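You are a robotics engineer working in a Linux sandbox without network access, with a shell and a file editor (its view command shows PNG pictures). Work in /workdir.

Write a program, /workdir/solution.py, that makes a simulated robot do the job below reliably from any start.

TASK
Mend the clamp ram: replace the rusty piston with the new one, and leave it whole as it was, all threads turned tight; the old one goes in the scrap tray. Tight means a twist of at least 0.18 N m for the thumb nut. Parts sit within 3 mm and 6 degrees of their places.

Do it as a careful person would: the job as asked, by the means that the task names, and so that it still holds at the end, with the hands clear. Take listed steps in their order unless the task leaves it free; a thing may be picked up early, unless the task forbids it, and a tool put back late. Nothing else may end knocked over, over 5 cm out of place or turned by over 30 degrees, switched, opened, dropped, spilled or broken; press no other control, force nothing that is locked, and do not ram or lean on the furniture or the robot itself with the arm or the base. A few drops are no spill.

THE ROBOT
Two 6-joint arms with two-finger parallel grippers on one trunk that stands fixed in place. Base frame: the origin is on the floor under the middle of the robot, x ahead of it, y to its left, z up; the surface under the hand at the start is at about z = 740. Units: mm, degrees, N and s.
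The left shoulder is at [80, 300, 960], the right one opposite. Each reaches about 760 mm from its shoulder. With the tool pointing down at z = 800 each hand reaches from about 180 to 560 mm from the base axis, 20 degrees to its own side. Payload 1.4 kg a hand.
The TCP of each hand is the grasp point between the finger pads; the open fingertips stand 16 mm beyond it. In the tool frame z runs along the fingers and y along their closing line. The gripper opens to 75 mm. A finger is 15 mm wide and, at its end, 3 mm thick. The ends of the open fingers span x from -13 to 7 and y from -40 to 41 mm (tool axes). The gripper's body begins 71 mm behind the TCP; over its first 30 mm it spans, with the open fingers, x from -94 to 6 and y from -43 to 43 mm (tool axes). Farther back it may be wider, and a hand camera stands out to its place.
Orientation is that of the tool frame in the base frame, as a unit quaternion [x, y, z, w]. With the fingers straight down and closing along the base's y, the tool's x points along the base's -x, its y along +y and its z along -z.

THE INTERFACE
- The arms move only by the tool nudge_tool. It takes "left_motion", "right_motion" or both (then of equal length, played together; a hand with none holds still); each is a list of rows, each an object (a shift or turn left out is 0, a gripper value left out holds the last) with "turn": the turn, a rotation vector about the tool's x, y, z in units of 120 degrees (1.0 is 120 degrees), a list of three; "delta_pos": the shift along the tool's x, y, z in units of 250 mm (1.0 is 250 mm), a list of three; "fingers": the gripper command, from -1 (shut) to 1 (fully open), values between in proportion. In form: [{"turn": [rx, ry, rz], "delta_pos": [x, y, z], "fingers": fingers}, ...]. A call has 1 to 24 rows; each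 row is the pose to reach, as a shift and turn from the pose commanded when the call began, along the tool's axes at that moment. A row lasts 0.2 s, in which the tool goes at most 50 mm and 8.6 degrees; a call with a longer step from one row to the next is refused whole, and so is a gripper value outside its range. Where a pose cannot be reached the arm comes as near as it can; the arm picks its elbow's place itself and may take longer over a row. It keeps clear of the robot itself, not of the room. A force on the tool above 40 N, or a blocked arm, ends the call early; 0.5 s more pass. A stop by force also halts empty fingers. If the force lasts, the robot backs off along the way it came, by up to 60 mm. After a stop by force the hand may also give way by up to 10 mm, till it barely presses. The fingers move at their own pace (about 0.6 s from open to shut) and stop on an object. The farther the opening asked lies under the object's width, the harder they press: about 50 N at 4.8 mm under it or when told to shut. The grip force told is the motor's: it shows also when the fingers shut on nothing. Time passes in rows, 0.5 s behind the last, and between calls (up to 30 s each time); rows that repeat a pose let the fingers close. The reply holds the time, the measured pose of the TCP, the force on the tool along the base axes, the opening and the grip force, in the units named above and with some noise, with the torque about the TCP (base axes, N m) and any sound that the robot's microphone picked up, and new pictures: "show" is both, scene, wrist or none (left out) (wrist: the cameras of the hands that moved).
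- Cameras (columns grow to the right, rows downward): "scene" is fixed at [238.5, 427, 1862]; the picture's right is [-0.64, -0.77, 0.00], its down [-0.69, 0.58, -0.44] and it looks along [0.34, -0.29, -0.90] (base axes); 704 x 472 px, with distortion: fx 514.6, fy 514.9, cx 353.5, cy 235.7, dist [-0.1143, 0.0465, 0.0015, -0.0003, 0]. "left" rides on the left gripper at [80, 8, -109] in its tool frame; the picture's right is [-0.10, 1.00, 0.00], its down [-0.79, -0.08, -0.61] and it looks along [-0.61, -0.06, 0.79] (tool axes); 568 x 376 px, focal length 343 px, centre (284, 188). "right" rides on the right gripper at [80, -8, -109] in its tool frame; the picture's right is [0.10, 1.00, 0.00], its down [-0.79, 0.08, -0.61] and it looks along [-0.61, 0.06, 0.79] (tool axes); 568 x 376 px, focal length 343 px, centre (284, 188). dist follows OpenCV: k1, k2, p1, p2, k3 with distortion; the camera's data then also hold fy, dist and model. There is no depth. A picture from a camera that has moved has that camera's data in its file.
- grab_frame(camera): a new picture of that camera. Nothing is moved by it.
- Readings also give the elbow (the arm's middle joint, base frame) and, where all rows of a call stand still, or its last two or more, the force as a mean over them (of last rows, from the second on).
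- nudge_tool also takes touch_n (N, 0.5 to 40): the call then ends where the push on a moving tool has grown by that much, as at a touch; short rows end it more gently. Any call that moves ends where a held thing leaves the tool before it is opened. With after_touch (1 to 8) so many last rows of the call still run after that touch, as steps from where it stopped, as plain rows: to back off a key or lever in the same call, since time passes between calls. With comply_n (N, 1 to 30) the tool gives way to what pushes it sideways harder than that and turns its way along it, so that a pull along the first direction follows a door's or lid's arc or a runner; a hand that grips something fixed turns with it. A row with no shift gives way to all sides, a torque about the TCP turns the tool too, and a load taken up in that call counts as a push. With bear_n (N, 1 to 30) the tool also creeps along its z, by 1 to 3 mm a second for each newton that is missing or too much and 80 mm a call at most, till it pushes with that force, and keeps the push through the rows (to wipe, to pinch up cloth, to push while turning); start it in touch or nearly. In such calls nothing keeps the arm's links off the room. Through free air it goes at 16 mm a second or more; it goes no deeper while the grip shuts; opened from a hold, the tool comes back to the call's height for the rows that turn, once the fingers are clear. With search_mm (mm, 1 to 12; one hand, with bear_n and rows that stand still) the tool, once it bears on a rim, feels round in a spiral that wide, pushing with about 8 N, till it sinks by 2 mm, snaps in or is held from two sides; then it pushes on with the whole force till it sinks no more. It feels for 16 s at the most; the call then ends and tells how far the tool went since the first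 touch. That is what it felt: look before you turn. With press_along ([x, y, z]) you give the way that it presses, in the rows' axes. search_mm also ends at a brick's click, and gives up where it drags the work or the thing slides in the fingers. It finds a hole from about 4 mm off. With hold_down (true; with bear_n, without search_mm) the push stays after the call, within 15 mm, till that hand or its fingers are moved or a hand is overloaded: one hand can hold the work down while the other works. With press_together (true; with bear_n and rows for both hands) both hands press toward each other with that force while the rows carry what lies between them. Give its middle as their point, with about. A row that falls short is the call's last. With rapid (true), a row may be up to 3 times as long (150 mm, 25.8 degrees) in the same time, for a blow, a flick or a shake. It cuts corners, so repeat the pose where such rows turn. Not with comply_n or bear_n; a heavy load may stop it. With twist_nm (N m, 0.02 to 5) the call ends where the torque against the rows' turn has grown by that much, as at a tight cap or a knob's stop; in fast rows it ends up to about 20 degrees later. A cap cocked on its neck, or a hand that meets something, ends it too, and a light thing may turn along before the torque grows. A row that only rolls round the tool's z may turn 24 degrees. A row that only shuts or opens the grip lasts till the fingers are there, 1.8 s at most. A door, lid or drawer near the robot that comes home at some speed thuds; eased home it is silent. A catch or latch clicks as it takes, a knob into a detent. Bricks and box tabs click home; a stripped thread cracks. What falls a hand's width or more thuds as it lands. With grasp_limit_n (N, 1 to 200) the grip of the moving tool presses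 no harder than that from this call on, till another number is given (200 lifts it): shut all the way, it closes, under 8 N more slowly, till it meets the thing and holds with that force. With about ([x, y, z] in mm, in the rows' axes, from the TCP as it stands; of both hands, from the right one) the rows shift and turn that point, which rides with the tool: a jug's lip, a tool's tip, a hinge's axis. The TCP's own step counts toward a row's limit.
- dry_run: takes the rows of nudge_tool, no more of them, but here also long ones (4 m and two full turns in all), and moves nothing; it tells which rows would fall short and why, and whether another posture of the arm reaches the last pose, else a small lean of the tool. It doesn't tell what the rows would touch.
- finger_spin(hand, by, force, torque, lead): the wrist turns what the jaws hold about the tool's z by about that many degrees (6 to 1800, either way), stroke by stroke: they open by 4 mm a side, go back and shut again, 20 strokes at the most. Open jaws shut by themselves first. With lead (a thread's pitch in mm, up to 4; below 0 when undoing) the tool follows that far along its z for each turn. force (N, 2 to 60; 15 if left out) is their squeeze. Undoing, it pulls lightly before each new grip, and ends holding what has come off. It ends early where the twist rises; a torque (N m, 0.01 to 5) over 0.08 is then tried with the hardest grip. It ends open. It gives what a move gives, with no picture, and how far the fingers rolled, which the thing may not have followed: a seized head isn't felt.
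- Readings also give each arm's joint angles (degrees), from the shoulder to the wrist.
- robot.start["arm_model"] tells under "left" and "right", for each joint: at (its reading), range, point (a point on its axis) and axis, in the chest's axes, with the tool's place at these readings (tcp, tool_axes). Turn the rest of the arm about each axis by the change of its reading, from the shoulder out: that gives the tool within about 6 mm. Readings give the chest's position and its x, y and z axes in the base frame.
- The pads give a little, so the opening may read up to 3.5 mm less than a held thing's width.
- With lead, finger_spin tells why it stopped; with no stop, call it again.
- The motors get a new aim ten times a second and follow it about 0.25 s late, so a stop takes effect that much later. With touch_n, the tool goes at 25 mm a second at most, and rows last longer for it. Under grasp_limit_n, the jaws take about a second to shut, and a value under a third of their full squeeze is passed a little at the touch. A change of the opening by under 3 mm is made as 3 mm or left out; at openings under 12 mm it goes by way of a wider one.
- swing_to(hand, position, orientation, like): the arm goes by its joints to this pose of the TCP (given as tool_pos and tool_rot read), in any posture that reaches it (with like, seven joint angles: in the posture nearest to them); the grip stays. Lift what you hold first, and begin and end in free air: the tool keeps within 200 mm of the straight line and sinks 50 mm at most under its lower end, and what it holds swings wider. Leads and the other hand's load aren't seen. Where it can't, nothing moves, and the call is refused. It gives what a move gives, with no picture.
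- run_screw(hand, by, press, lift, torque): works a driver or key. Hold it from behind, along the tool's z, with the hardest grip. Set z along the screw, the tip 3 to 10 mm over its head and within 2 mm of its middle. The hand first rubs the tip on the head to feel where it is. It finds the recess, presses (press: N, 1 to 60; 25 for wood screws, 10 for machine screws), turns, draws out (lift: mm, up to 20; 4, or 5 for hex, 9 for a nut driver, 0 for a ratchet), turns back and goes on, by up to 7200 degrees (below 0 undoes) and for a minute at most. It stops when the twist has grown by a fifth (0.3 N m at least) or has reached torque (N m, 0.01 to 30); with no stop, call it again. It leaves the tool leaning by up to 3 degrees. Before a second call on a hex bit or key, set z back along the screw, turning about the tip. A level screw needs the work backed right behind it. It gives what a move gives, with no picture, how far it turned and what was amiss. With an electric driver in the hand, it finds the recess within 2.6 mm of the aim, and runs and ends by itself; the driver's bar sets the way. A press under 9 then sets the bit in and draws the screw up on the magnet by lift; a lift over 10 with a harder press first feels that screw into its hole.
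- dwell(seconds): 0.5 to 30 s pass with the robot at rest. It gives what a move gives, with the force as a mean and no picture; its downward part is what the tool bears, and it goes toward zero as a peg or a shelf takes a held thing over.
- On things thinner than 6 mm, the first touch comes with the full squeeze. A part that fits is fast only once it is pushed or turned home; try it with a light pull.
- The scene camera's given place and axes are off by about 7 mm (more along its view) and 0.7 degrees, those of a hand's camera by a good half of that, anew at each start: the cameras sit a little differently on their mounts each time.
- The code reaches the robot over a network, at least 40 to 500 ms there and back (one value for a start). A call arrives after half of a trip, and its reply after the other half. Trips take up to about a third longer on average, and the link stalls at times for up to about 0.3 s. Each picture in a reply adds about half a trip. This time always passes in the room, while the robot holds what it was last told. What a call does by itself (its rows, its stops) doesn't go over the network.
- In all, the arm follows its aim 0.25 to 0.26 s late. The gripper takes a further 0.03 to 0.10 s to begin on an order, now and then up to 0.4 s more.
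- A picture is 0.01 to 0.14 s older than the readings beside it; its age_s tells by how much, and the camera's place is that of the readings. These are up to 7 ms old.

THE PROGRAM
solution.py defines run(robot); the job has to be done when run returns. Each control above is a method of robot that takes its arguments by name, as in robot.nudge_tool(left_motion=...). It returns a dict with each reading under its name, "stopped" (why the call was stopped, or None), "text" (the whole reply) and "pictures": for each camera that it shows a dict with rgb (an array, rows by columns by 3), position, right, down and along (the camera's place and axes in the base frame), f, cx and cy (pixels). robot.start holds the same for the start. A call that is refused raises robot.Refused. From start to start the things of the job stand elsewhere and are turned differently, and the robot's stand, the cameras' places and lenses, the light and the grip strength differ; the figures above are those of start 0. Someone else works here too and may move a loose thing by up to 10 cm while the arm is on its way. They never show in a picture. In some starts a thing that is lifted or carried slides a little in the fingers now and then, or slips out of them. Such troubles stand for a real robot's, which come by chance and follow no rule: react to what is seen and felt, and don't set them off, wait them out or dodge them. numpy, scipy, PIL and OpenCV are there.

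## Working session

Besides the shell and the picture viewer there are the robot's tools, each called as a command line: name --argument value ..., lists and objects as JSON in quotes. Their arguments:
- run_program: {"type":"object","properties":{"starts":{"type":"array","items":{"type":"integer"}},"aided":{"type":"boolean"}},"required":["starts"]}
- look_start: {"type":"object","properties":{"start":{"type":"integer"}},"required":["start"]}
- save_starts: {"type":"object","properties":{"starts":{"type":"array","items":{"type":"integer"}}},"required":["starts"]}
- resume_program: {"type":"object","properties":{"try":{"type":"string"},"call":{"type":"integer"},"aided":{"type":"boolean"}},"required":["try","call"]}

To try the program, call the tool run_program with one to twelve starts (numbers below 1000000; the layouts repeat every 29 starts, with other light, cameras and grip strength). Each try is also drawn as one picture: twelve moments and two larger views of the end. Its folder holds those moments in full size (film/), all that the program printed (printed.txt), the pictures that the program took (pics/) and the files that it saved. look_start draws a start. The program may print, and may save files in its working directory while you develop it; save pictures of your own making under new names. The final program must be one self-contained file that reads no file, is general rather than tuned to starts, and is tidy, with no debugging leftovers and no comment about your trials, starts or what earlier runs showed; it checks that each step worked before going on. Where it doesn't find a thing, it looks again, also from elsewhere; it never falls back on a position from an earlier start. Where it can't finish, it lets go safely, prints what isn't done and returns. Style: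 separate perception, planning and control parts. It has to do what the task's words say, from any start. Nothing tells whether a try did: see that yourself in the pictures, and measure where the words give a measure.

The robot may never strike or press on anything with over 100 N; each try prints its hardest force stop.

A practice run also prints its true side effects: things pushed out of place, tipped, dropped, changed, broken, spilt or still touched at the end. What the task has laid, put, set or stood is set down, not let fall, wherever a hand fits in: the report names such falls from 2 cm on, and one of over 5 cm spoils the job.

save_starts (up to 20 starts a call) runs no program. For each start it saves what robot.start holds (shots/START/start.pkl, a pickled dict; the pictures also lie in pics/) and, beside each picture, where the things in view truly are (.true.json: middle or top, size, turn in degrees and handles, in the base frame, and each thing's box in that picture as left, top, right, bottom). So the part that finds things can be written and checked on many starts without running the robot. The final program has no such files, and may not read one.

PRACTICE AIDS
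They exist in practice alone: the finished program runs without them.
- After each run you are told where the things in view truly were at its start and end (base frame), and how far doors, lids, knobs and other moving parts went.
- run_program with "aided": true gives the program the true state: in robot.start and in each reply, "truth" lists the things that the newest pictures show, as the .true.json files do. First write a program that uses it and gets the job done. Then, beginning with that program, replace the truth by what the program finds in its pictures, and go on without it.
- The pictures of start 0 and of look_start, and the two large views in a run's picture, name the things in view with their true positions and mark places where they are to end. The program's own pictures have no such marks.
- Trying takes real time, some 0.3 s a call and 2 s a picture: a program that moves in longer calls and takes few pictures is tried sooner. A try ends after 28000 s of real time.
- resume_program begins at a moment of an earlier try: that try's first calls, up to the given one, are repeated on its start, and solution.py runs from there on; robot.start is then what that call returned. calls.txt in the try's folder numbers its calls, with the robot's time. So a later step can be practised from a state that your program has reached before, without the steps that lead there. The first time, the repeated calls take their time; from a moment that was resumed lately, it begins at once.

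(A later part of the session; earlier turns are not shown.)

run_program --starts '[12,7]' --aided true

```text
start 12: the program ran to its end; ended at 146 s after 86 calls; force stops 0; side effects: none; picture: runs/023_start12/film.png
truly, at the start (base frame, mm): new piston middle [537.0, 231.0, 816.0], turned 134.0 degrees; ram head middle [385.0, 110.0, 852.0], turned -90.0 degrees; rubber pad middle [385.0, 110.0, 908.0], turned -90.0 degrees; thumb nut middle [385.0, 155.0, 871.0], turned -90.0 degrees; thumb nut middle [385.0, 65.0, 871.0], turned -90.0 degrees; ram scrap top [435.0, -190.0, 756.0], turned -90.0 degrees; scrap tray middle [435.0, -190.0, 767.0], turned -90.0 degrees; ram barrel middle [385.0, 110.0, 815.0], turned -90.0 degrees; ram kit board middle [455.0, 110.0, 752.0], turned -90.0 degrees; ram leaflet middle [746.0, 418.0, 873.0], turned -93.0 degrees
truly, at the end (base frame, mm): new piston middle [537.0, 231.0, 816.0], turned 134.0 degrees; ram head middle [385.0, 110.0, 852.0], turned -90.0 degrees; rubber pad middle [374.0, 261.0, 764.0], turned -60.0 degrees; thumb nut middle [385.0, 155.0, 871.0], turned -90.0 degrees; thumb nut middle [385.0, 65.0, 871.0], turned -90.0 degrees; rusty piston middle [385.0, 110.0, 846.0], turned -90.0 degrees; ram scrap top [435.0, -190.0, 756.0], turned -90.0 degrees; scrap tray middle [435.0, -190.0, 767.0], turned -90.0 degrees; ram barrel middle [385.0, 110.0, 815.0], turned -90.0 degrees; ram kit board middle [455.0, 110.0, 752.0], turned -90.0 degrees
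 -0.01]
[71]   fit rubber pad 0.68 49 [0.45 0.12 0.75 0.42 0.45 1.02]
   hold change [ 1.59 -0.82  0.78 -0.1  -0.4   0.  ]
      true rubber pad [  1.   0. 179.] -90.0 0 mine [  0.3   0.3 179.5] -119.77 0.22
PARK [-10. 150.   0.] 0.0
[72] 123.1 l nudge 16   p [-10.3 148.7  57.8] F [ 1.1 -0.1  0.9] Tz -0.0 w 32.9 13.7  
[73]   fit ram 0.68 219 [0.25 0.19 0.24 0.14 0.11 0.12]
   sight left [-0.65 -1.22  0.11 -0.06 -0.2  -0.13]
[73]   fit rubber pad 0.78 57 [0.33 0.1  0.57 0.32 0.32 1.03]
   hold change [ 0.04  0.02 -0.02  0.01 -0.04  0.  ]
      true rubber pad [ -6. 148.  45.] -60.0 0 mine [ -6.9 148.8  45.1] -89.82 0.73
   ground 0.0
      settle [ -3.21   1.23 -14.56  -0.07   0.73   0.  ]
[74] 124.5 l nudge 2   p [-14.3 151.   43.2] F [-2.4 -0.6  0.8] Tz 0.01 w 32.9 13.7  
      settle [ 0.78 -0.17  0.81 -0.12 -0.1   0.02]
[75] 126.9 l nudge 9   p [-15.  149.7  25.6] F [-1.3  0.1  7.3] Tz -0.0 w 32.9 14.2  
   lower [-1.12  0.72 -0.32  0.12 -0.05] lag [-1.28 -0.34  9.66]
[76] 127.9 l nudge 2   p [-15.1 150.4  26.6] F [0.4 0.2 2.4] Tz 0.0 w 32.9 13.7  
[77] 129.1 l nudge 2 {'grasp_limit_n': 200} 55.4 p [-15.4 150.6  26.4] F [ 0.6 -0.4  1. ] Tz -0.01 w 55.0 0.0  
[78] 131.1 l nudge 7   p [-18.1 150.6  66. ] F [ 0.  -0.3 -2.6] Tz -0.0 w 55.0 0.1  
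[79]   fit ram 0.65 208 [0.28 0.21 0.22 0.14 0.11 0.13]
   sight left [ 0.58  1.35 -0.14 -0.04 -0.11  0.1 ]
[79]   fit rubber pad 0.84 87 [0.28 0.08 0.58 0.46 0.37 9.98]
      true rubber pad [-11. 151.  12.] -60.0 0 mine [-11.  151.4  12.8] -89.74 0.0
DONE 5 True 131.1
CHECKPOINT 5 call 79
Setback: no hand can get at the new piston
[80] 133.4 l nudge 2   p [-17.2 151.2  66.6] F [ 0.3  0.8 -1.8] Tz -0.01 w 55.0 0.1  
Setback: no hand can get at the new piston
[81] 135.2 l nudge 2   p [-16.9 151.2  67.7] F [ 0.9  0.2 -1.2] Tz -0.02 w 55.0 0.1  
Setback: no hand can get at the new piston
[82] 137.1 l nudge 2   p [-16.8 151.2  67.7] F [ 0.   0.8 -2.9] Tz -0.04 w 55.0 0.1  
Setback: no hand can get at the new piston
[83] 138.9 l nudge 2   p [-16.4 151.2  69.2] F [ 0.  -0.8 -2.6] Tz -0.0 w 55.0 0.0  
Setback: no hand can get at the new piston
[84] 140.7 l nudge 2   p [-15.6 150.6  70.3] F [-0.5  0.7 -1.2] Tz -0.01 w 55.0 0.0  
Setback: no hand can get at the new piston
[85] 142.5 l nudge 2   p [-14.1 150.3  72.6] F [-0.1  0.2  0.2] Tz 0.03 w 55.0 0.0  
Setback: no hand can get at the new piston
DONE 6 False 142.5
CHECKPOINT 6 call 85
[86] 145.9 l nudge 10   p [-66.8 261.2 262.6] F [ 5.2 -0.6  3.4] Tz -0.05 w 55.0 0.1

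start 7: the program ran to its end; ended at 427 s after 211 calls; force stops 0; side effects: none; picture: runs/023_start7/film.png
truly, at the start (base frame, mm): new piston middle [445.0, 220.0, 816.0], turned 91.0 degrees; ram head middle [435.0, 10.0, 852.0], turned -90.0 degrees; rubber pad middle [435.0, 10.0, 908.0], turned -90.0 degrees; thumb nut middle [435.0, 55.0, 871.0], turned -90.0 degrees; thumb nut middle [435.0, -35.0, 871.0], turned -90.0 degrees; ram scrap top [485.0, -290.0, 756.0], turned -90.0 degrees; scrap tray middle [485.0, -290.0, 767.0], turned -90.0 degrees; ram barrel middle [435.0, 10.0, 815.0], turned -90.0 degrees; ram kit board middle [505.0, 10.0, 752.0], turned -90.0 degrees; ram leaflet middle [800.0, 362.0, 873.0], turned -95.0 degrees
truly, at the end (base frame, mm): new piston middle [425.0, 159.0, 816.0], turned -159.0 degrees; ram head middle [435.0, 10.0, 852.0], turned -90.0 degrees; rubber pad middle [435.0, 10.0, 908.0], turned 67.0 degrees; thumb nut middle [435.0, 55.0, 871.0], turned -90.0 degrees; thumb nut middle [435.0, -35.0, 871.0], turned -90.0 degrees; ram scrap top [485.0, -290.0, 756.0], turned -90.0 degrees; scrap tray middle [485.0, -290.0, 767.0], turned -90.0 degrees
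8 1.  0.7] Tz -0.06 w 11.3 50.0  
[206] 410.8 l nudge 2  33.4 p [ -9.  129.9  82.4] F [-2.2 -0.4  1.2] Tz 0.0 w 33.3 0.0  
[207] 413.6 l nudge 11   p [ -9.8 130.7 170.8] F [ 0.1  0.9 -2.5] Tz -0.01 w 33.3 0.1  
[208] 419.0 l nudge 24   p [-102.1  179.2  202. ] F [-0.4  0.5 -2.4] Tz 0.04 w 33.3 0.0  
[209] 419.8 l nudge 1   p [-100.8  182.9  205. ] F [ 2.5 -0.8 -0.2] Tz 0.03 w 33.3 0.1  
[210]   fit ram 0.62 293 [0.85 0.75 0.82 0.17 0.14 0.16]
   sight left [ 1.37  0.32 -0.65 -0.14 -0.02 -0.18]
cand 0.32 [-21. 154.   0.]
[210]   fit new piston 0.7 138 [1.02 0.48 1.56 0.27 0.43 9.94]
[210]   fit new piston 0.28 68 [0.88 0.45 1.72 0.7  0.52 0.99]
[210]   fit new piston 0.22 47 [1.   0.62 1.85 0.69 0.6  1.19]
[210]   fit new piston 0.18 50 [0.98 0.52 1.85 0.69 0.69 1.28]
[210]   fit new piston 0.14 51 [0.92 0.46 1.67 0.6  0.7  1.28]
[210]   fit new piston 0.13 48 [1.04 0.5  1.78 0.65 0.7  1.26]
[210]   fit new piston 0.2 65 [1.   0.44 1.71 0.64 0.68 1.39]
[210]   fit new piston 0.15 46 [0.98 0.49 1.76 0.69 0.68 0.37]
[210]   fit new piston 0.17 51 [0.97 0.46 1.75 0.7  0.64 0.58]
[210]   fit new piston 0.11 36 [0.56 0.63 1.1  0.7  0.67 0.58]
[210]   fit new piston 0.22 73 [0.72 0.39 1.3  0.67 0.6  0.44]
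[210]   fit new piston 0.25 85 [0.87 0.45 1.59 0.63 0.67 0.5 ]
[210]   fit new piston 0.12 29 [1.01 0.52 1.96 0.69 0.7  0.77]
[210]   fit new piston 0.24 55 [0.94 0.49 1.83 0.57 0.7  0.72]
[210]   fit new piston 0.22 64 [0.93 0.53 1.88 0.58 0.66 0.55]
[210]   fit new piston 0.39 129 [0.91 0.46 1.72 0.68 0.56 0.28]
[210]   fit new piston 0.3 65 [0.87 0.48 1.69 0.7  0.56 0.84]
[210]   fit new piston 0.16 32 [1.09 0.52 1.8  0.7  0.68 1.04]
[210]   fit new piston 0.2 56 [0.92 0.48 1.66 0.67 0.63 1.06]
[210]   fit new piston 0.11 30 [1.04 0.54 1.98 0.69 0.7  1.86]
[210]   fit new piston 0.1 30 [1.22 0.56 1.91 0.63 0.7  1.47]
[210]   fit new piston 0.15 52 [0.61 0.33 1.05 0.63 0.66 0.39]
[210]   fit new piston 0.14 48 [0.97 0.57 1.82 0.67 0.66 0.34]
[210]   fit new piston 0.17 58 [0.92 0.53 1.74 0.7  0.62 0.62]
[210]   fit new piston 0.19 69 [0.32 0.32 0.88 0.7  0.6  0.79]
[210]   fit new piston 0.2 70 [0.95 0.48 1.83 0.68 0.63 0.45]
[210]   fit new piston 0.22 73 [0.98 0.46 1.83 0.59 0.66 0.44]
[210]   fit new piston 0.52 151 [0.81 0.43 1.47 0.68 0.53 0.22]
      true new piston [-10. 149.  64.] -159.0 0 mine [-18.3 152.8  61.1] 0.09 0.0
DONE 10 True 419.8
CHECKPOINT 10 call 210
[211] 426.9 l nudge 9   p [-141.   360.   261.7] F [ 4.4 -1.6  3.1] Tz 0.06 w 33.3 0.0
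```

```bash
cd /workdir; ls dev; wc -l dev/*.py
```

```text
a_geom.py
b_model.py
ba.py
ba1.py
ba2.py
ba3.py
base.py
c_see.py
crop.py
d_plan.py
dbg.py
ds.py
e1.py
e2.py
e3.py
e_arm.py
f_job.py
fing.pkl
fing.py
geo1.py
k1.pkl
k1.py
k2.py
k3.py
k4.py
kin.py
lg.py
mk.sh
mont.py
old_c_see.py
old_e_arm.py
old_f_job.py
ov.py
reach.py
t1.py
t10.py
t2.py
t3.py
t4.py
t5.py
t6.py
t7.py
t8.py
t9.py
trk.py
v22
x0.py
x1.py
x2.py
x3.py
x4.py
x5.py
   159 dev/a_geom.py
   113 dev/b_model.py
    14 dev/ba.py
    64 dev/ba1.py
    16 dev/ba2.py
    31 dev/ba3.py
    38 dev/base.py
   354 dev/c_see.py
    16 dev/crop.py
   334 dev/d_plan.py
    51 dev/dbg.py
    14 dev/ds.py
    22 dev/e1.py
    28 dev/e2.py
    17 dev/e3.py
   187 dev/e_arm.py
   560 dev/f_job.py
    65 dev/fing.py
    54 dev/geo1.py
    27 dev/k1.py
    29 dev/k2.py
    12 dev/k3.py
    16 dev/k4.py
    42 dev/kin.py
    10 dev/lg.py
    15 dev/mont.py
   325 dev/old_c_see.py
   112 dev/old_e_arm.py
   262 dev/old_f_job.py
    31 dev/ov.py
    21 dev/reach.py
    14 dev/t1.py
    17 dev/t10.py
    13 dev/t2.py
    25 dev/t3.py
    10 dev/t4.py
    12 dev/t5.py
    11 dev/t6.py
    16 dev/t7.py
    25 dev/t8.py
    16 dev/t9.py
   110 dev/trk.py
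     4 dev/x0.py
     2 dev/x1.py
    14 dev/x2.py
    28 dev/x3.py
    44 dev/x4.py
    19 dev/x5.py
  3419 total
```

```bash
cd /workdir; grep -E "DONE|Setback|PICK|PARK|DROP|lower|wiggle|MISFIT|true" runs/023_start12/printed.txt | cut -c1-220 | head -60
```

```text
DONE 0 True 31.5
DONE 1 True 35.9
      true new piston [152. 121.  64.] 134.0 0 mine [ 60.8 -46.4  13.6] -93.2 97.0
DONE 2 True 40.4
PICK rubber pad left -30.0 0.0 tilt 0.0
      true rubber pad [ -1.  -1. 175.] -90.0 1 mine [ -0.9  -0.5 175.6] -120.15 0.21
PARK [-10. 150.   0.] 0.0
      true rubber pad [ -9. 148.  46.] -60.0 0 mine [ -9.3 148.9  46.8] -89.76 0.71
   lower [ 0.65 -1.12 -0.28 -0.03  0.28] lag [ 0.89 -0.27  9.74]
      true rubber pad [ -9. 149.  12.] -60.0 0 mine [ -9.4 148.9  12.9] -90.07 0.0
DONE 3 True 75.1
PICK rubber pad left -0.07 0.0 tilt 0.0
      true rubber pad [ -9. 149.  12.] -60.0 0 mine [ -9.2 148.6  12.8] -90.09 0.0
      true rubber pad [ -9. 149.  12.] -60.0 0 mine [ -9.4 148.9  13. ] -90.1 0.0
      true rubber pad [ -9. 149.  12.] -60.0 0 mine [ -9.1 147.7  11.7] -90.11 0.0
      true rubber pad [ -8. 147.  24.] -60.0 0 mine [ -7.9 147.5  22.8] -89.89 0.03
      true rubber pad [ -3.   2. 192.] -90.0 0 mine [ -2.2   2.  191.1] -119.92 0.63
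      true rubber pad [  1.   0. 181.] -90.0 0 mine [  1.2  -0.3 180.2] -120.05 0.14
   lower [  1.36  -0.46 -10.8    0.12   0.06] lag [ 1.39 -1.28  0.64]
   lower [ 1.41 -1.17 -2.33 -0.12 -0.37] lag [ 1.18 -1.1   7.14]
      true rubber pad [  0.   0. 156.] -90.0 0 mine [  0.    0.  156.8] 0.0 0.0
DONE 4 True 107.2
PICK rubber pad left -30.0 0.0 tilt 0.0
      true rubber pad [  1.   0. 179.] -90.0 0 mine [  0.3   0.3 179.5] -119.77 0.22
PARK [-10. 150.   0.] 0.0
      true rubber pad [ -6. 148.  45.] -60.0 0 mine [ -6.9 148.8  45.1] -89.82 0.73
   lower [-1.12  0.72 -0.32  0.12 -0.05] lag [-1.28 -0.34  9.66]
      true rubber pad [-11. 151.  12.] -60.0 0 mine [-11.  151.4  12.8] -89.74 0.0
DONE 5 True 131.1
Setback: no hand can get at the new piston
Setback: no hand can get at the new piston
Setback: no hand can get at the new piston
Setback: no hand can get at the new piston
Setback: no hand can get at the new piston
Setback: no hand can get at the new piston
Setback: no hand can get at the new piston
DONE 6 False 142.5
```

```bash
cd /workdir/dev; cat a_geom.py b_model.py
```

```text
"""Mend the clamp ram: strip it, swap the rusty piston for the new one, and build it up again.

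All places are kept in the ram's own frame (origin under its middle, on the board; y along its head).
The hand cameras fit solid models to their pictures, which both finds the parts and calibrates the arms.
"""
import functools
import itertools

import cv2
import numpy as np
from scipy.spatial.distance import cdist
from scipy.spatial.transform import Rotation

# ======================================================================================================
# Geometry
# ======================================================================================================

UP = np.array([0.0, 0.0, 1.0])


def turn(vector):
    """Rotation matrix of a rotation vector given in degrees."""
    return cv2.Rodrigues(np.radians(np.asarray(vector, float)))[0]


def turn_vector(R):
    return np.degrees(Rotation.from_matrix(R).as_rotvec())


def pose(R=None, p=(0, 0, 0)):
    T = np.eye(4)
    if R is not None:
        T[:3, :3] = R
    T[:3, 3] = p
    return T


def inverse(T):
    return pose(T[:3, :3].T, -T[:3, :3].T @ T[:3, 3])


def apply(T, points):
    return np.asarray(points, float) @ T[:3, :3].T + T[:3, 3]


def shifted(T, shift):
    return pose(T[:3, :3], T[:3, 3] + shift)


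def twist_pose(x):
    return pose(turn(x[3:]), x[:3])


def difference(A, B):
    """Shift (mm) and turn (degrees) that take pose B to pose A, along the outer frame's axes."""
    return np.r_[A[:3, 3] - B[:3, 3], turn_vector(A[:3, :3] @ B[:3, :3].T)]


def moved(T, x):
    return pose(turn(x[3:]) @ T[:3, :3], T[:3, 3] + x[:3])


def length(v):
    return float(np.linalg.norm(v))


def wrap(angle, period=360.0):
    return (angle + period / 2) % period - period / 2


def heading_of(T):
    return float(np.degrees(np.arctan2(T[1, 0], T[0, 0])))


def tilt_of(T):
    return float(np.degrees(np.arccos(np.clip(T[2, 2], -1, 1))))


def nearest_axes(T, axes, is_round):
    """The axes of a part's pose, turned about their z as its shape allows to be nearest to `axes`."""
    R = T[:3, :3].T @ axes
    spin = np.degrees(np.arctan2(R[1, 0] - R[0, 1], R[0, 0] + R[1, 1]))
    return T[:3, :3] @ turn([0, 0, spin if is_round else 180 * round(spin / 180)])


def hand_axes(heading, lean=0.0):
    """Fingers down with the camera behind them, facing `heading`, tips swung forward by `lean`."""
    return turn([0, 0, heading]) @ turn([0, -lean, 0]) @ np.diag([-1.0, 1.0, -1.0])


def ramp(x, low, high):
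    return np.clip((x - low) / (high - low), 0, 1)


class Solid:
    """An upright box or cylinder of one colour. The edges of a `blind` solid are not looked for."""

    def __init__(self, is_round, centre, half, heights, colour, blind=False):
        self.is_round, self.colour, self.blind = is_round, colour, blind
        self.centre = np.array([centre[0], centre[1], sum(heights) / 2])
        self.half = np.array([half[0], half[1], (heights[1] - heights[0]) / 2])

    def distance(self, points):
        d = np.abs(points - self.centre) - self.half
        if self.is_round:
            d = np.c_[np.linalg.norm(points[:, :2] - self.centre[:2], axis=1) - self.half[0], d[:, 2]]
        return np.linalg.norm(np.maximum(d, 0), axis=1) + np.minimum(d.max(1), 0)

    def entry(self, origin, rays):
        """Depth (infinite at a miss) and face number where each ray enters the solid."""
        o = origin - self.centre
        with np.errstate(all="ignore"):
            a, b = (-self.half - o) / rays, (self.half - o) / rays
            near, far = np.minimum(a, b), np.maximum(a, b)
            if self.is_round:
                square, mixed = (rays[:, :2] ** 2).sum(1), rays[:, :2] @ o[:2]
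                root = np.sqrt(mixed ** 2 - square * (o[:2] @ o[:2] - self.half[0] ** 2))
                near[:, :2], far[:, :2] = ((-mixed - root) / square)[:, None], ((root - mixed) / square)[:, None]
            depth = near.max(1)
            return np.where((depth < far.min(1)) & (depth > 0), depth, np.inf), near.argmax(1)

    def edges(self, eye, gap):
        """Points `gap` apart on the edges and on the outline seen from `eye`, and their tangents."""
        points, tangents, lines = [], [], []
        if self.is_round:
            radius = self.half[0]
            t = np.linspace(0, 2 * np.pi, max(12, int(2 * np.pi * radius / gap)), endpoint=False)
            for z in (-self.half[2], self.half[2])[self.colour == "hole":]:
                points.append(np.c_[radius * np.cos(t), radius * np.sin(t), np.full(len(t), z)])
                tangents.append(np.c_[-np.sin(t), np.cos(t), 0 * t])
            e = eye[:2] - self.centre[:2]
            if length(e) > radius:
                for side in (-1, 1):
                    a = np.arctan2(e[1], e[0]) + side * np.arccos(radius / length(e))
                    lines.append((radius * np.array([np.cos(a), np.sin(a), 0]), 2))
        else:
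            for axis in range(3):
                for signs in ((0, 1, 1), (0, 1, -1), (0, -1, 1), (0, -1, -1)):
                    lines.append((np.roll(signs, axis) * self.half, axis))
        for middle, axis in lines:
            count = max(2, int(2 * self.half[axis] / gap))
            t = (2 * (np.arange(count) + 0.5) / count - 1) * self.half[axis]
            points.append(middle + np.outer(t, np.eye(3)[axis]))
            tangents.append(np.tile(np.eye(3)[axis], (count, 1)))
        return np.vstack(points) + self.centre, np.vstack(tangents)


def block(half_x, half_y, bottom, top, colour, at=(0, 0), blind=False):
    return Solid(False, at, (half_x, half_y), (bottom, top), colour, blind)


def drum(radius, bottom, top, colour, at=(0, 0), blind=False):
    return Solid(True, at, (radius, radius), (bottom, top), colour, blind)


def hole(radius, level, at=(0, 0)):
    return drum(radius, level - 0.02, level + 0.02, "hole", at)


# ======================================================================================================
# What the things are like (mm; each from its own foot)
# ======================================================================================================

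STUD_Y, STUD_TOP, BARREL_TOP, BORE_FLOOR = 45.0, 127.0, 96.0, 30.0
HEAD_SPIGOT, HEAD_HEIGHT, NUT_HEIGHT, PAD_HEIGHT, PISTON_HEIGHT = 6.0, 20.8, 17.7, 25.0, 128.0
HEAD_SEAT = BARREL_TOP - HEAD_SPIGOT
NUT_SEAT = HEAD_SEAT + HEAD_HEIGHT
ROD_TOP = BORE_FLOOR + PISTON_HEIGHT
PAD_SEAT = 144.3

BARREL = [block(53.3, 73.3, 0, 14.8, "blue"), block(26.7, 57.1, 14.8, 27.5, "blue"),
          drum(23.75, 27.5, BARREL_TOP, "steel"), block(10, 4, 16, 26, "brass", (36, 0), blind=True)]
for _s in (-1, 1):
    BARREL += [drum(2.85, 27.5, STUD_TOP, "steel", (0, _s * STUD_Y)),
               drum(4, 14.8, 18, "steel", (42.1, _s * 60)), drum(4, 14.8, 18, "steel", (-42.1, _s * 60)),
               block(6.5, 54.5, 0, 11.8, "dark", (_s * 61.5, 0), blind=True),
               block(39.5, 6.5, 0, 11.8, "dark", (0, _s * 81.5), blind=True)]
BARREL += [hole(20.95, BARREL_TOP)]
HEAD = [block(24.93, 57.4, HEAD_SPIGOT, HEAD_HEIGHT, "blue"), drum(19, 0, HEAD_SPIGOT, "blue", blind=True),
        hole(6.45, HEAD_HEIGHT), hole(3.4, HEAD_HEIGHT, (0, STUD_Y)), hole(3.4, HEAD_HEIGHT, (0, -STUD_Y))]
NUT = [drum(7.2, 0, 6.9, "brass"), drum(12.77, 6.9, NUT_HEIGHT, "brass"), hole(3.25, NUT_HEIGHT)]
PAD = [drum(14.75, 0, 16.4, "red"), drum(16.85, 16.4, 23.1, "red"), drum(14.5, 23.1, PAD_HEIGHT, "red", blind=True)]
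OLD_PISTON, NEW_PISTON = ([drum(19, 0, 20.5, colour), drum(5.9, 20.5, 125.7, colour),
                           drum(4.45, 125.7, PISTON_HEIGHT, colour)] for colour in ("rust", "steel"))
NEW_PISTON += [drum(19.02, 3.7, 16.3, "rust")]
TRAY_FLOOR, TRAY_SHAPE = 4.0, block(55, 85, 0, 30, "yellow")
TRAY = [block(55, 85, 0, TRAY_FLOOR, "yellow")]
for _s in (-1, 1):
    TRAY += [block(2, 85, 0, 30, "yellow", (_s * 53, 0)), block(55, 2, 0, 30, "yellow", (0, _s * 83))]
BOARD_LEVEL, BOARD = 752.0, block(160, 410, -12, 0, "grey", (70, 0))
PITCH, THREAD_LENGTH = 1.0, 6.0

# The hand cameras in the tool frame, and one finger's outline from its root to its tip and back.
MOUNT = {hand: pose(Rotation.from_matrix([[-0.0975 * side, -0.787, -0.6092], [0.9952, -0.077 * side, -0.0597 * side],
                                          [0, -0.6121, 0.7908]]).as_matrix(), (80, 7.8 * side, -109.1))
         for hand, side in (("left", 1), ("right", -1))}
FINGER = np.array([[6, 23.49, -49], [6, 20.71, -42], [6, 16.49, -32], [6, 11.42, -20], [6, 7.36, -10], [6, 5.64, 0],
                   [6, 4.19, 8], [6, 2.74, 16], [6, -0.03, 16], [-4.78, -0.03, 16], [-12.74, 0.07, 8],
                   [-19.68, 0.17, 0], [-29.04, 0.9, -10], [-38.03, 1.5, -20], [-46.8, 2.07, -30]])
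PINCH, FULL_OPENING, FULL_SQUEEZE = np.array([-2.0, 0.0, 8.0]), 75.0, 200
SLIDES = np.array([[0, 0, 0, 0, 0, 0], [0, 0, 6, 0, 0, 0], [0, 0, 0, 0, 8, 0], [0, 0, 0, 0, -8, 0]])


class Part:
    """A loose part: its shape, how it is handled, its seat on the ram, and where it is known to be.

    It is gripped `grips[0]` above its foot, or `grips[1]` if it has fallen over, to one of the `tilts`.
    Up to `guided` above its seat it is still on its rod or in its bore. Its weight draws the arm down by up to `sag`.
    """

    def __init__(self, name, solids, width, grips, seat, guided, tilts=(0,), sag=0, squeeze=FULL_SQUEEZE):
        self.name, self.solids, self.width, self.grips, self.tilts = name, solids, width, grips, tilts
        self.seat, self.guided, self.sag, self.squeeze = pose(p=seat), guided - seat[2], sag, squeeze
        self.outline = np.vstack([solid.edges(UP, 6)[0] for solid in solids])
        self.height, self.radius = self.outline[:, 2].max(), np.hypot(*self.outline.T[:2]).max()
        self.mark = max(solids, key=lambda solid: solid.half[0])
        self.is_round = self.mark.is_round
        self.pose, self.seated, self.last_seen = self.seat, True, None

    @property
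    def body(self):
        return self.solids, self.pose

    @property
    def level(self):
        return self.pose[2, 3] - self.seat[2, 3]

    @property
    def top(self):
        return apply(self.pose, self.outline)[:, 2].max()

    @property
    def upright(self):
        return tilt_of(self.pose) < 20

    def resting(self, tilt, yaw=0.0):
        """Its pose when it touches level ground so tilted, with its widest piece over the origin."""
        R = turn([0, 0, yaw]) @ turn([0, tilt, 0])
        return pose(R, -(self.outline @ R[2]).min() * UP - R @ self.mark.centre * [1, 1, 0])

    def lose(self):
        self.last_seen, self.pose, self.seated = self.pose[:3, 3], None, False

    def sit(self, level=0.0):
        """Take it that the part is on the ram, so far above its seat."""
        self.pose, self.seated = shifted(self.seat, level * UP), True


class Scene:
    """What is known of the things. The pad is held gently, since its socket has to stay round."""

    def __init__(self):
        self.pad = Part("rubber pad", PAD, 33.4, (17.5, 16.5), (0, 0, PAD_SEAT), ROD_TOP, (0, 83, 180), squeeze=10)
        self.nuts = [Part(f"{name} thumb nut", NUT, 25.4, (14, 10), (0, y, NUT_SEAT), STUD_TOP, (0, 51, 90, 180))
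                     for name, y in (("left", STUD_Y), ("right", -STUD_Y))]
        self.head = Part("ram head", HEAD, 49.8, (14.5, 14.5), (0, 0, HEAD_SEAT), ROD_TOP, sag=14)
        self.old, self.new = (Part(name, solids, 11.4, (106, 80), (0, 0, BORE_FLOOR), BARREL_TOP, (0, 80, 97), sag=14)
                              for name, solids in (("rusty piston", OLD_PISTON), ("new piston", NEW_PISTON)))
        self.new.pose, self.new.seated, self.tray = None, False, None
        self.parts = [self.pad, *self.nuts, self.head, self.old, self.new]

    def ram(self, but=None):
        return [(BARREL, np.eye(4))] + [part.body for part in self.parts if part.seated and part is not but]

    def loose(self, but=None):
        parts = [part for part in self.parts if not part.seated and part.pose is not None and part is not but]
        return [part.body for part in parts] + ([] if self.tray is None else [(TRAY, self.tray)])

    def bodies(self, but=None):
        return self.ram(but) + self.loose(but)
```

```bash
cd /workdir/dev; cat c_see.py
```

```text
# ======================================================================================================
# Perception
# ======================================================================================================

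VIVID = ("blue", "red", "brass", "yellow", "rust")


def likeness(rgb, colour):
    """How well pixels match a named colour, from 0 to 1."""
    r, g, b = rgb[..., 0], rgb[..., 1], rgb[..., 2]
    total = r + g + b + 20
    if colour == "blue":
        return ramp((b - r) / total, 0.06, 0.12)
    if colour == "red":
        return ramp((r - g) / total, 0.2, 0.3)
    if colour == "rust":
        return ramp((r - 1.5 * g + 0.5 * b) / total, 0.025, 0.08)
    if colour == "yellow":
        return ramp((g - b) / total, 0.2, 0.27)
    glare = ramp(np.minimum(r, g), 215, 240)
    return np.maximum(ramp((g - b) / total, 0.08, 0.15) * ramp((r - b) / total, 0.1, 0.2), glare)


class Picture:
    """One camera picture. `hidden` marks the pixels that the hand itself covers."""

    def __init__(self, data):
        self.rgb = data["rgb"]
        self.image = cv2.GaussianBlur(self.rgb.astype(np.float32), (0, 0), 0.7)
        self.focal, self.middle = data["f"], np.array([data["cx"], data["cy"]]) - 0.5
        axes = Rotation.from_matrix(np.c_[data["right"], data["down"], data["along"]]).as_matrix()
        self.told_pose = pose(axes, data["position"])
        self.lens, self.hidden = data.get("dist"), np.zeros(self.rgb.shape[:2], np.uint8)
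        self.camera, self.q, self.sighted = None, None, False

    def pixels(self, points):
        flat = points[..., :2] / np.maximum(points[..., 2:], 1)
        if self.lens is not None:
            square = np.minimum((flat ** 2).sum(-1, keepdims=True), 1.5)
            flat = flat * (1 + self.lens[0] * square + self.lens[1] * square ** 2)
        return self.focal * flat + self.middle

    def rays(self, pixels):
        return np.c_[(pixels - self.middle) / self.focal, np.ones(len(pixels))]

    def sample(self, pixels, image=None):
        return cv2.remap(self.image if image is None else image, pixels[..., 0].astype(np.float32),
                         pixels[..., 1].astype(np.float32), cv2.INTER_LINEAR, borderMode=cv2.BORDER_REPLICATE)

    def shows(self, pixels, border=4):
        height, width = self.hidden.shape
        inside = ((pixels > border) & (pixels < [width - 1 - border, height - 1 - border])).all(1)
        inside[inside] = self.hidden[pixels[inside, 1].astype(int), pixels[inside, 0].astype(int)] == 0
        return inside

    def hide_hand(self, mount, opening):
        view = inverse(mount)
        for side in (1, -1):
            outline = np.vstack([[[6, 26, -75]], FINGER, [[-80, 2, -70], [6, 2, -75]]]) + [0, opening / 2, 0]
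            cv2.fillPoly(self.hidden, [np.int32(np.round(self.pixels(apply(view, outline * [1, side, 1]))))], 1)
        body = [[8, -90, -57], [8, 90, -57], [8, 90, -90], [8, -90, -90]]
        cv2.fillPoly(self.hidden, [np.int32(self.pixels(apply(view, body)))], 1)
        self.hidden = cv2.dilate(self.hidden, cv2.getStructuringElement(cv2.MORPH_ELLIPSE, (9, 9)))


def cast(bodies, rays):
    """Depth and face (three numbers a solid, -1 for none) that rays meet. Bodies: (solids, pose in the camera)."""
    depth, face, number = np.full(len(rays), np.inf), np.full(len(rays), -1), 0
    for solids, T in bodies:
        origin, local = inverse(T)[:3, 3], rays @ T[:3, :3]
        for solid in solids:
            d, f = solid.entry(origin, local)
            nearer = d < depth
            depth[nearer], face[nearer] = d[nearer], 3 * number + f[nearer]
            number += 1
    return depth, face


def colours_of(bodies, faces):
    return np.array([solid.colour for solids, _ in bodies for solid in solids] + ["none"])[faces // 3]


def normals(picture, points, tangents):
    along = picture.pixels(points + 0.1 * tangents) - picture.pixels(points)
    size = np.linalg.norm(along, axis=1) + 1e-9
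    return np.c_[-along[:, 1], along[:, 0]] / size[:, None], size > 0.02 * picture.focal / points[:, 2]


def visible_edges(picture, targets, others, gap):
    """The targets' edge points in view: place, normal in the picture, and the colours on either side."""
    points, tangents, owners, number = [], [], [], 0
    for solids, T in targets:
        for solid in solids:
            if not solid.blind:
                p, t = solid.edges(inverse(T)[:3, 3], gap)
                points.append(apply(T, p))
                tangents.append(t @ T[:3, :3].T)
                owners.append(np.full(len(p), number))
            number += 1
    points, tangents, owners = np.vstack(points), np.vstack(tangents), np.concatenate(owners)
    keep = points[:, 2] > 30
    keep[keep] = picture.shows(picture.pixels(points[keep]))
    points, owners = points[keep], owners[keep]
    normal, usable = normals(picture, points, tangents[keep])
    probes = np.vstack([picture.pixels(points) + step * normal for step in (0, -0.4, 0.4, -2.2, 2.2)])
    depth, face = (a.reshape(5, -1) for a in cast(targets + others, picture.rays(probes)))
    keep = (usable & (depth[0] > points[:, 2] - 0.7) & (face[1] != face[2]) & (face[1] == face[3])
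            & (face[2] == face[4]) & ((face[1] // 3 == owners) | (face[2] // 3 == owners)))
    return points[keep], normal[keep], colours_of(targets + others, face[1:3, keep])


def seek_edges(picture, pixels, normal, colours, reach):
    """Offset along each normal to the likeliest edge within `reach` pixels, and how much it is trusted."""
    steps = np.arange(-reach - 2.5, reach + 2.6, 0.5)
    line = pixels[:, None] + steps[None, :, None] * normal[:, None]
    aside = np.c_[normal[:, 1], -normal[:, 0]][:, None]
    profile = (picture.sample(line - aside) + picture.sample(line) + picture.sample(line + aside)) / 3
    slope = np.linalg.norm(profile[:, 2:] - profile[:, :-2], axis=2)
    before, after, steps = profile[:, 1:-9], profile[:, 9:-1], steps[5:-5]
    left, peak, right = slope[:, 3:-5], slope[:, 4:-4], slope[:, 5:-3]
    darker = np.diff(np.isin(colours, ("finger", "hole")).astype(int), axis=0).T
    trust = np.where(darker, ramp(darker * (before.sum(2) - after.sum(2)), 10, 40), 1.0)
    for colour in VIVID:
        first, second = (colours == colour)[..., None] & (darker == 0)
        if first.any() or second.any():
            a, b = likeness(before, colour), likeness(after, colour)
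            trust *= np.where(first, a, 1 - 0.8 * a * second) * np.where(second, b, 1 - 0.8 * b * first)
    merit = np.minimum(peak, 25) ** 0.7 * trust * np.exp(-0.5 * (steps / reach) ** 2)
    merit *= (peak >= left) & (peak > right) & (peak > 4)
    best = np.arange(len(pixels)), merit.argmax(1)
    offset = steps[best[1]] + 0.25 * (left - right)[best] / np.minimum((left - 2 * peak + right)[best], -1e-6)
    weight = (merit[best] > 0) * trust[best] * ramp(peak[best], 3, 14)
    return np.where(weight > 0, offset, 0), weight


class Fit:
    """Result of an edge fit: the correction (in the camera's frame), and how much of the outline supports it."""

    def __init__(self, correction, found, sought, covariance):
        self.correction, self.found, self.covariance = correction, found, covariance
        self.share = found / max(sought, 1)


def fit_edges(picture, edges_at, frame, sigma, reaches, start=None):
    """Move edges onto the picture's. `edges_at(correction)` lists them; `sigma` is the leeway along `frame`'s axes."""
    x = np.zeros(6) if start is None else np.array(start, float)
    prior = np.linalg.inv(sigma if np.ndim(sigma) == 2 else np.diag(np.square(sigma)))
    found, sought, information = 0, 0, prior
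    for reach in reaches:
        now = frame @ twist_pose(x)
        points, normal, colours = edges_at(now @ inverse(frame))
        if len(points) < 8:
            found = 0
            break
        offset, weight = seek_edges(picture, picture.pixels(points), normal, colours, reach)
        depth = points[:, 2:]
        gradient = np.c_[normal, -(normal * points[:, :2] / depth).sum(1)] * picture.focal / depth
        J = np.c_[gradient @ frame[:3, :3], np.radians(np.cross(points - now[:3, 3], gradient)) @ frame[:3, :3]]
        step = np.zeros(6)
        for scale in (0.6, 0.5, 0.35, 0.25, 0.25, 0.25):
            miss = offset - J @ step
            w = weight / (1 + (miss / max(scale * reach, 0.7)) ** 2) ** 2 * min(1.0, (3 / reach) ** 2)
            information = J.T @ (J * w[:, None]) + prior
            step = np.linalg.solve(information, J.T @ (w * offset) - prior @ x)
        x = np.r_[x[:3] + step[:3], turn_vector(turn(step[3:]) @ turn(x[3:]))]
        near = np.abs(offset - J @ step) < np.maximum(0.9, 0.5 * picture.focal / depth[:, 0])
        found, sought = int((near & (weight > 0.2)).sum()), len(points)
    return Fit(frame @ twist_pose(x) @ inverse(frame), found, sought, np.linalg.inv(information))


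def fit_bodies(picture, targets, others, frame, sigma, reaches=(8, 5, 3, 2, 2), start=None, gap=2.5):
    """Fit the targets as one rigid group; the others only hide them."""
    def edges_at(correction):
        return visible_edges(picture, [(solids, correction @ T) for solids, T in targets], others, gap)
    return fit_edges(picture, edges_at, frame, sigma, reaches, start)


def colour_shift(picture, targets, others, reach):
    """The shift in the picture (pixels) at which the targets' colours match it best."""
    cell = 4
    height, width = np.array(picture.hidden.shape) // cell
    u, v = np.meshgrid(np.arange(width) * cell + 1.5, np.arange(height) * cell + 1.5)
    _, face = cast(targets + others, picture.rays(np.c_[u.ravel(), v.ravel()]))
    face[face // 3 >= sum(len(solids) for solids, _ in targets)] = -1
    colours = colours_of(targets, face).reshape(u.shape)
    small = cv2.resize(picture.image, (width, height), interpolation=cv2.INTER_AREA)
    shown = 1 - cv2.resize(picture.hidden, (width, height), interpolation=cv2.INTER_NEAREST)
    pad = reach // cell
    merit = -1e-3 * np.hypot(*np.mgrid[-pad:pad + 1, -pad:pad + 1])
    for colour, worth in (("blue", 1), ("red", 3), ("brass", 1), ("yellow", 1)):
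        if (colours == colour).sum() > 3:
            seen = np.pad((likeness(small, colour) - 0.4) * shown, pad).astype(np.float32)
            merit += worth * cv2.matchTemplate(seen, (colours == colour).astype(np.float32), cv2.TM_CCORR)
    row, column = np.unravel_index(merit.argmax(), merit.shape)
    return np.array([column - pad, row - pad]) * float(cell)


def candidates(picture, bodies, region, yaws=(0,), cell=3.0):
    """Where upright bodies may stand, by the colours of their tops: (score, pose), the best first.

    `region` gives the corners (low x, low y, high x, high y) and the level of the ground to be searched.
    """
    x, y = np.meshgrid(np.arange(region[0], region[2], cell), np.arange(region[1], region[3], cell))
    view, scores, count = inverse(picture.camera), np.zeros((len(yaws),) + x.shape, np.float32), 0
    for solid, T in ((solid, T) for solids, T in bodies for solid in solids):
        if solid.colour not in VIVID or solid.blind:
            continue
        top = solid.centre[2] + solid.half[2]
        pixels = picture.pixels(apply(view, np.dstack([x, y, np.full(x.shape, region[4] + T[2, 3] + top)])))
        seen = picture.sample(pixels, likeness(picture.image, solid.colour).astype(np.float32))
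        seen *= picture.shows(pixels.reshape(-1, 2), 0).reshape(x.shape)
        steps = int((length(solid.half[:2]) + length(apply(T, solid.centre)[:2]) + 35) / cell)
        u, v = np.meshgrid(*[np.arange(-steps, steps + 1) * cell] * 2)
        for score, yaw in zip(scores, yaws):
            points = apply(inverse(pose(turn([0, 0, yaw])) @ T), np.c_[u.ravel(), v.ravel(), 0 * u.ravel()])
            points[:, 2] = top
            distance = solid.distance(points).reshape(u.shape)
            inside, around = distance < 0.1, (distance > 15) & (distance < 35)
            score += cv2.filter2D(seen, -1, inside / inside.sum() - around / around.sum())
        count += 1
    best = scores.max(0) / count
    peaks = np.argwhere((best == cv2.dilate(best, np.ones((15, 15)))) & (best > 0.08))
    found = [(best[i, j], pose(turn([0, 0, yaws[scores[:, i, j].argmax()]]), (x[i, j], y[i, j], region[4])))
             for i, j in peaks]
    return sorted(found, key=lambda candidate: -candidate[0])[:5]


def colour_share(picture, points, bodies, colours):
    """The share of these ground points, as far as they are in view, that show one of the colours; else None."""
    points = apply(inverse(picture.camera), points)
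    pixels = picture.pixels(points)
    shown = picture.shows(pixels) & (cast(in_view(picture, bodies), picture.rays(pixels))[0] > points[:, 2])
    if shown.sum() < len(points) / 5:
        return None
    rgb = picture.sample(pixels[shown][None])[0]
    return float((np.max([likeness(rgb, colour) for colour in colours], axis=0) > 0.6).mean())


def find_mount(picture, mount, opening):
    """Where the camera really sits on the hand, from the outline of the fingers. Returns it with the fit."""
    t = np.array([0.15, 0.38, 0.62, 0.85])[:, None]
    line = np.vstack([a + (b - a) * t for a, b in zip(FINGER, FINGER[1:])]) + [0, opening / 2, 0]
    along = np.repeat(np.diff(FINGER, axis=0), len(t), axis=0)
    points = np.vstack([line, line * [1, -1, 1]])
    tangents = np.vstack([along, -along * [1, -1, 1]])
    tangents /= np.linalg.norm(tangents, axis=1)[:, None]
    view = inverse(mount)

    shape = np.zeros(picture.hidden.shape, np.float32)
    for half in np.split(picture.pixels(apply(view, points)), 2):
        cv2.fillPoly(shape, [np.int32(half)], 1)
    shape -= cv2.GaussianBlur(shape, (0, 0), 5)
    shape[int(picture.middle[1]) + 80:] = 0
    darkness = np.pad(-np.log(picture.image.mean(2) + 10), 36, mode="edge")
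    merit = cv2.matchTemplate(darkness, shape - shape.mean(), cv2.TM_CCORR)
    row, column = np.unravel_index(merit.argmax(), merit.shape)
    start = np.r_[column - 36, row - 36, 0, 0, 0, 0] * view[2, 3] / picture.focal

    def edges_at(correction):
        T = correction @ view
        p = apply(T, points)
        keep = picture.shows(picture.pixels(p)) & (picture.pixels(p)[:, 1] < picture.middle[1] + 110)
        return p[keep], normals(picture, p, tangents @ T[:3, :3].T)[0][keep], np.full((2, keep.sum()), "finger")
    fit = fit_edges(picture, edges_at, np.eye(4), [12, 12, 12, 0.9, 0.9, 0.9], (12, 8, 6, 4, 3, 2, 2), start)
    return inverse(fit.correction @ view), fit


def in_view(picture, bodies):
    view = inverse(picture.camera)
    return [(solids, view @ T) for solids, T in bodies]


def finger_bodies(tool, opening):
    """The fingers of a hand as solids, to hide what lies behind them from another camera."""
    return [([block(half_x, 4 + half_x / 4, top - 20, top, "dark", (7 - half_x, side * (opening / 2 + 3 + half_x / 4)))
              for side in (1, -1) for half_x, top in ((13, 17), (22, -3), (31, -23), (40, -43))], tool)]


def fit_camera(picture, ram, others, mount, roughly):
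    """Correct the picture's camera pose by the ram's outline. Returns the fit, or None where it is not seen."""
    view, targets, others = inverse(picture.camera), in_view(picture, ram), in_view(picture, others)
    frame = pose(view[:3, :3], inverse(mount)[:3, 3])
    fit = None if roughly else fit_bodies(picture, targets, others, frame, [4, 4, 4, 1, 1, 1])
    middle = apply(view, [[0, 0, 60]])
    if (fit is None or fit.share < 0.5) and picture.shows(picture.pixels(middle), 30)[0]:
        shift = np.r_[colour_shift(picture, targets, others, 100 if roughly else 40), 0] * middle[0, 2] / picture.focal
        wide = fit_bodies(picture, targets, others, frame, [20, 20, 20, 4, 4, 4], (14, 10, 7, 5, 3, 2, 2),
                          np.r_[frame[:3, :3].T @ shift, 0, 0, 0])
        fit = wide if fit is None or wide.found > 1.1 * fit.found else fit
    if fit is not None: dbg_fit('ram', picture, fit, targets)  # DBG
    if fit is None or fit.share < 0.45 or fit.found < 80:
        return None
    picture.camera = picture.camera @ inverse(fit.correction)
    return fit


def fit_part(picture, part, guess, others, frame, sigma, reaches=(8, 5, 3, 2, 2)):
    """A part's pose near a guess, and the fit. `sigma` is its leeway along the axes of `frame`."""
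    target = in_view(picture, [(part.solids, guess)])
    fit = fit_bodies(picture, target, in_view(picture, others), inverse(picture.camera) @ frame, sigma, reaches,
                     gap=1.5 if part.radius < 30 else 2.5)
    dbg_fit(part.name, picture, fit, target)  # DBG
    return picture.camera @ fit.correction @ target[0][1], fit


def fit_resting(picture, part, guess, others):
    """The pose of a part that rests on level ground near a guess, and the fit."""
    found, fit = fit_part(picture, part, guess, others, pose(p=apply(guess, part.mark.centre)),
                          [10, 10, 2, 0.7, 0.7, 10], (12, 8, 5, 3, 2, 2))
    return moved(guess, difference(found, guess) * [1, 1, 1, 0, 0, 1]), fit


def fit_nearby(picture, part, guess, others):
    """The pose of a part that rests as guessed and near the guess, or None where it is not there."""
    fits = []
    for shift in ((0, 0), (8, 0), (-8, 0), (0, 9), (0, -9)):
        fits.append(fit_resting(picture, part, shifted(guess, picture.camera[:3, :2] @ shift * [1, 1, 0]), others))
        if fits[-1][1].share > 0.7:
            break
    found, fit = max(fits, key=lambda pair: pair[1].found)
    return found if fit.share > 0.5 and fit.found > 15 else None


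def search(picture, part, others):
    """Look all over the board, and on what stands on it, for a part lying in any way: its pose, or None."""
    eye, view = picture.camera[:3, 3], inverse(picture.camera)
    yaws = (0,) if part.is_round else range(0, 180, 15)
    for score, spot in candidates(picture, [([part.mark], np.eye(4))], (-120, -440, 260, 440, 0), yaws):
        ray = apply(spot, part.mark.centre) - eye
        depth, face = cast(in_view(picture, others), view[None, :3, :3] @ ray)
        if colours_of(others, face)[0] == part.mark.colour:
            continue
        dbg('cand', score, spot[:3, 3])  # DBG
        fits, levels = [], {0} | ({max(eye[2] + depth[0] * ray[2], 0)} if face[0] >= 0 and face[0] % 3 == 2 else set())
        for level, tilt in itertools.product(levels, part.tilts):
            for yaw in range(0, 360, 24) if tilt % 180 else (heading_of(spot),):
                guess = shifted(part.resting(tilt, yaw), level * UP)
                guess[:2, 3] += (eye + ray * (apply(guess, part.mark.centre) - eye)[2] / ray[2])[:2]
                if clearance(apply(guess, part.outline), others) > -6:
                    fits.append(fit_resting(picture, part, guess, others))
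        fits = [(found, fit) for found, fit in fits if fit.share > 0.5 and fit.found > 15]
        if fits:
            return max(fits, key=lambda pair: pair[1].found * pair[1].share ** 2 * (1.15 if pair[0][2, 2] > 0.9 else 1))[0]
    return None


def fit_level(picture, part, levels, others):
    """How far above its seat a part on the ram is, near one of these levels; None where it is not there."""
    guesses = [shifted(part.seat, level * UP) for level in levels]
    fits = [fit_part(picture, part, guess, others, guess, [1, 1, 3, 1, 1, 1], (5, 3, 2, 2)) for guess in guesses]
    found, fit = max(fits, key=lambda pair: pair[1].found)
    return found[2, 3] - part.seat[2, 3] if fit.share > 0.5 and fit.found > 15 else None
```

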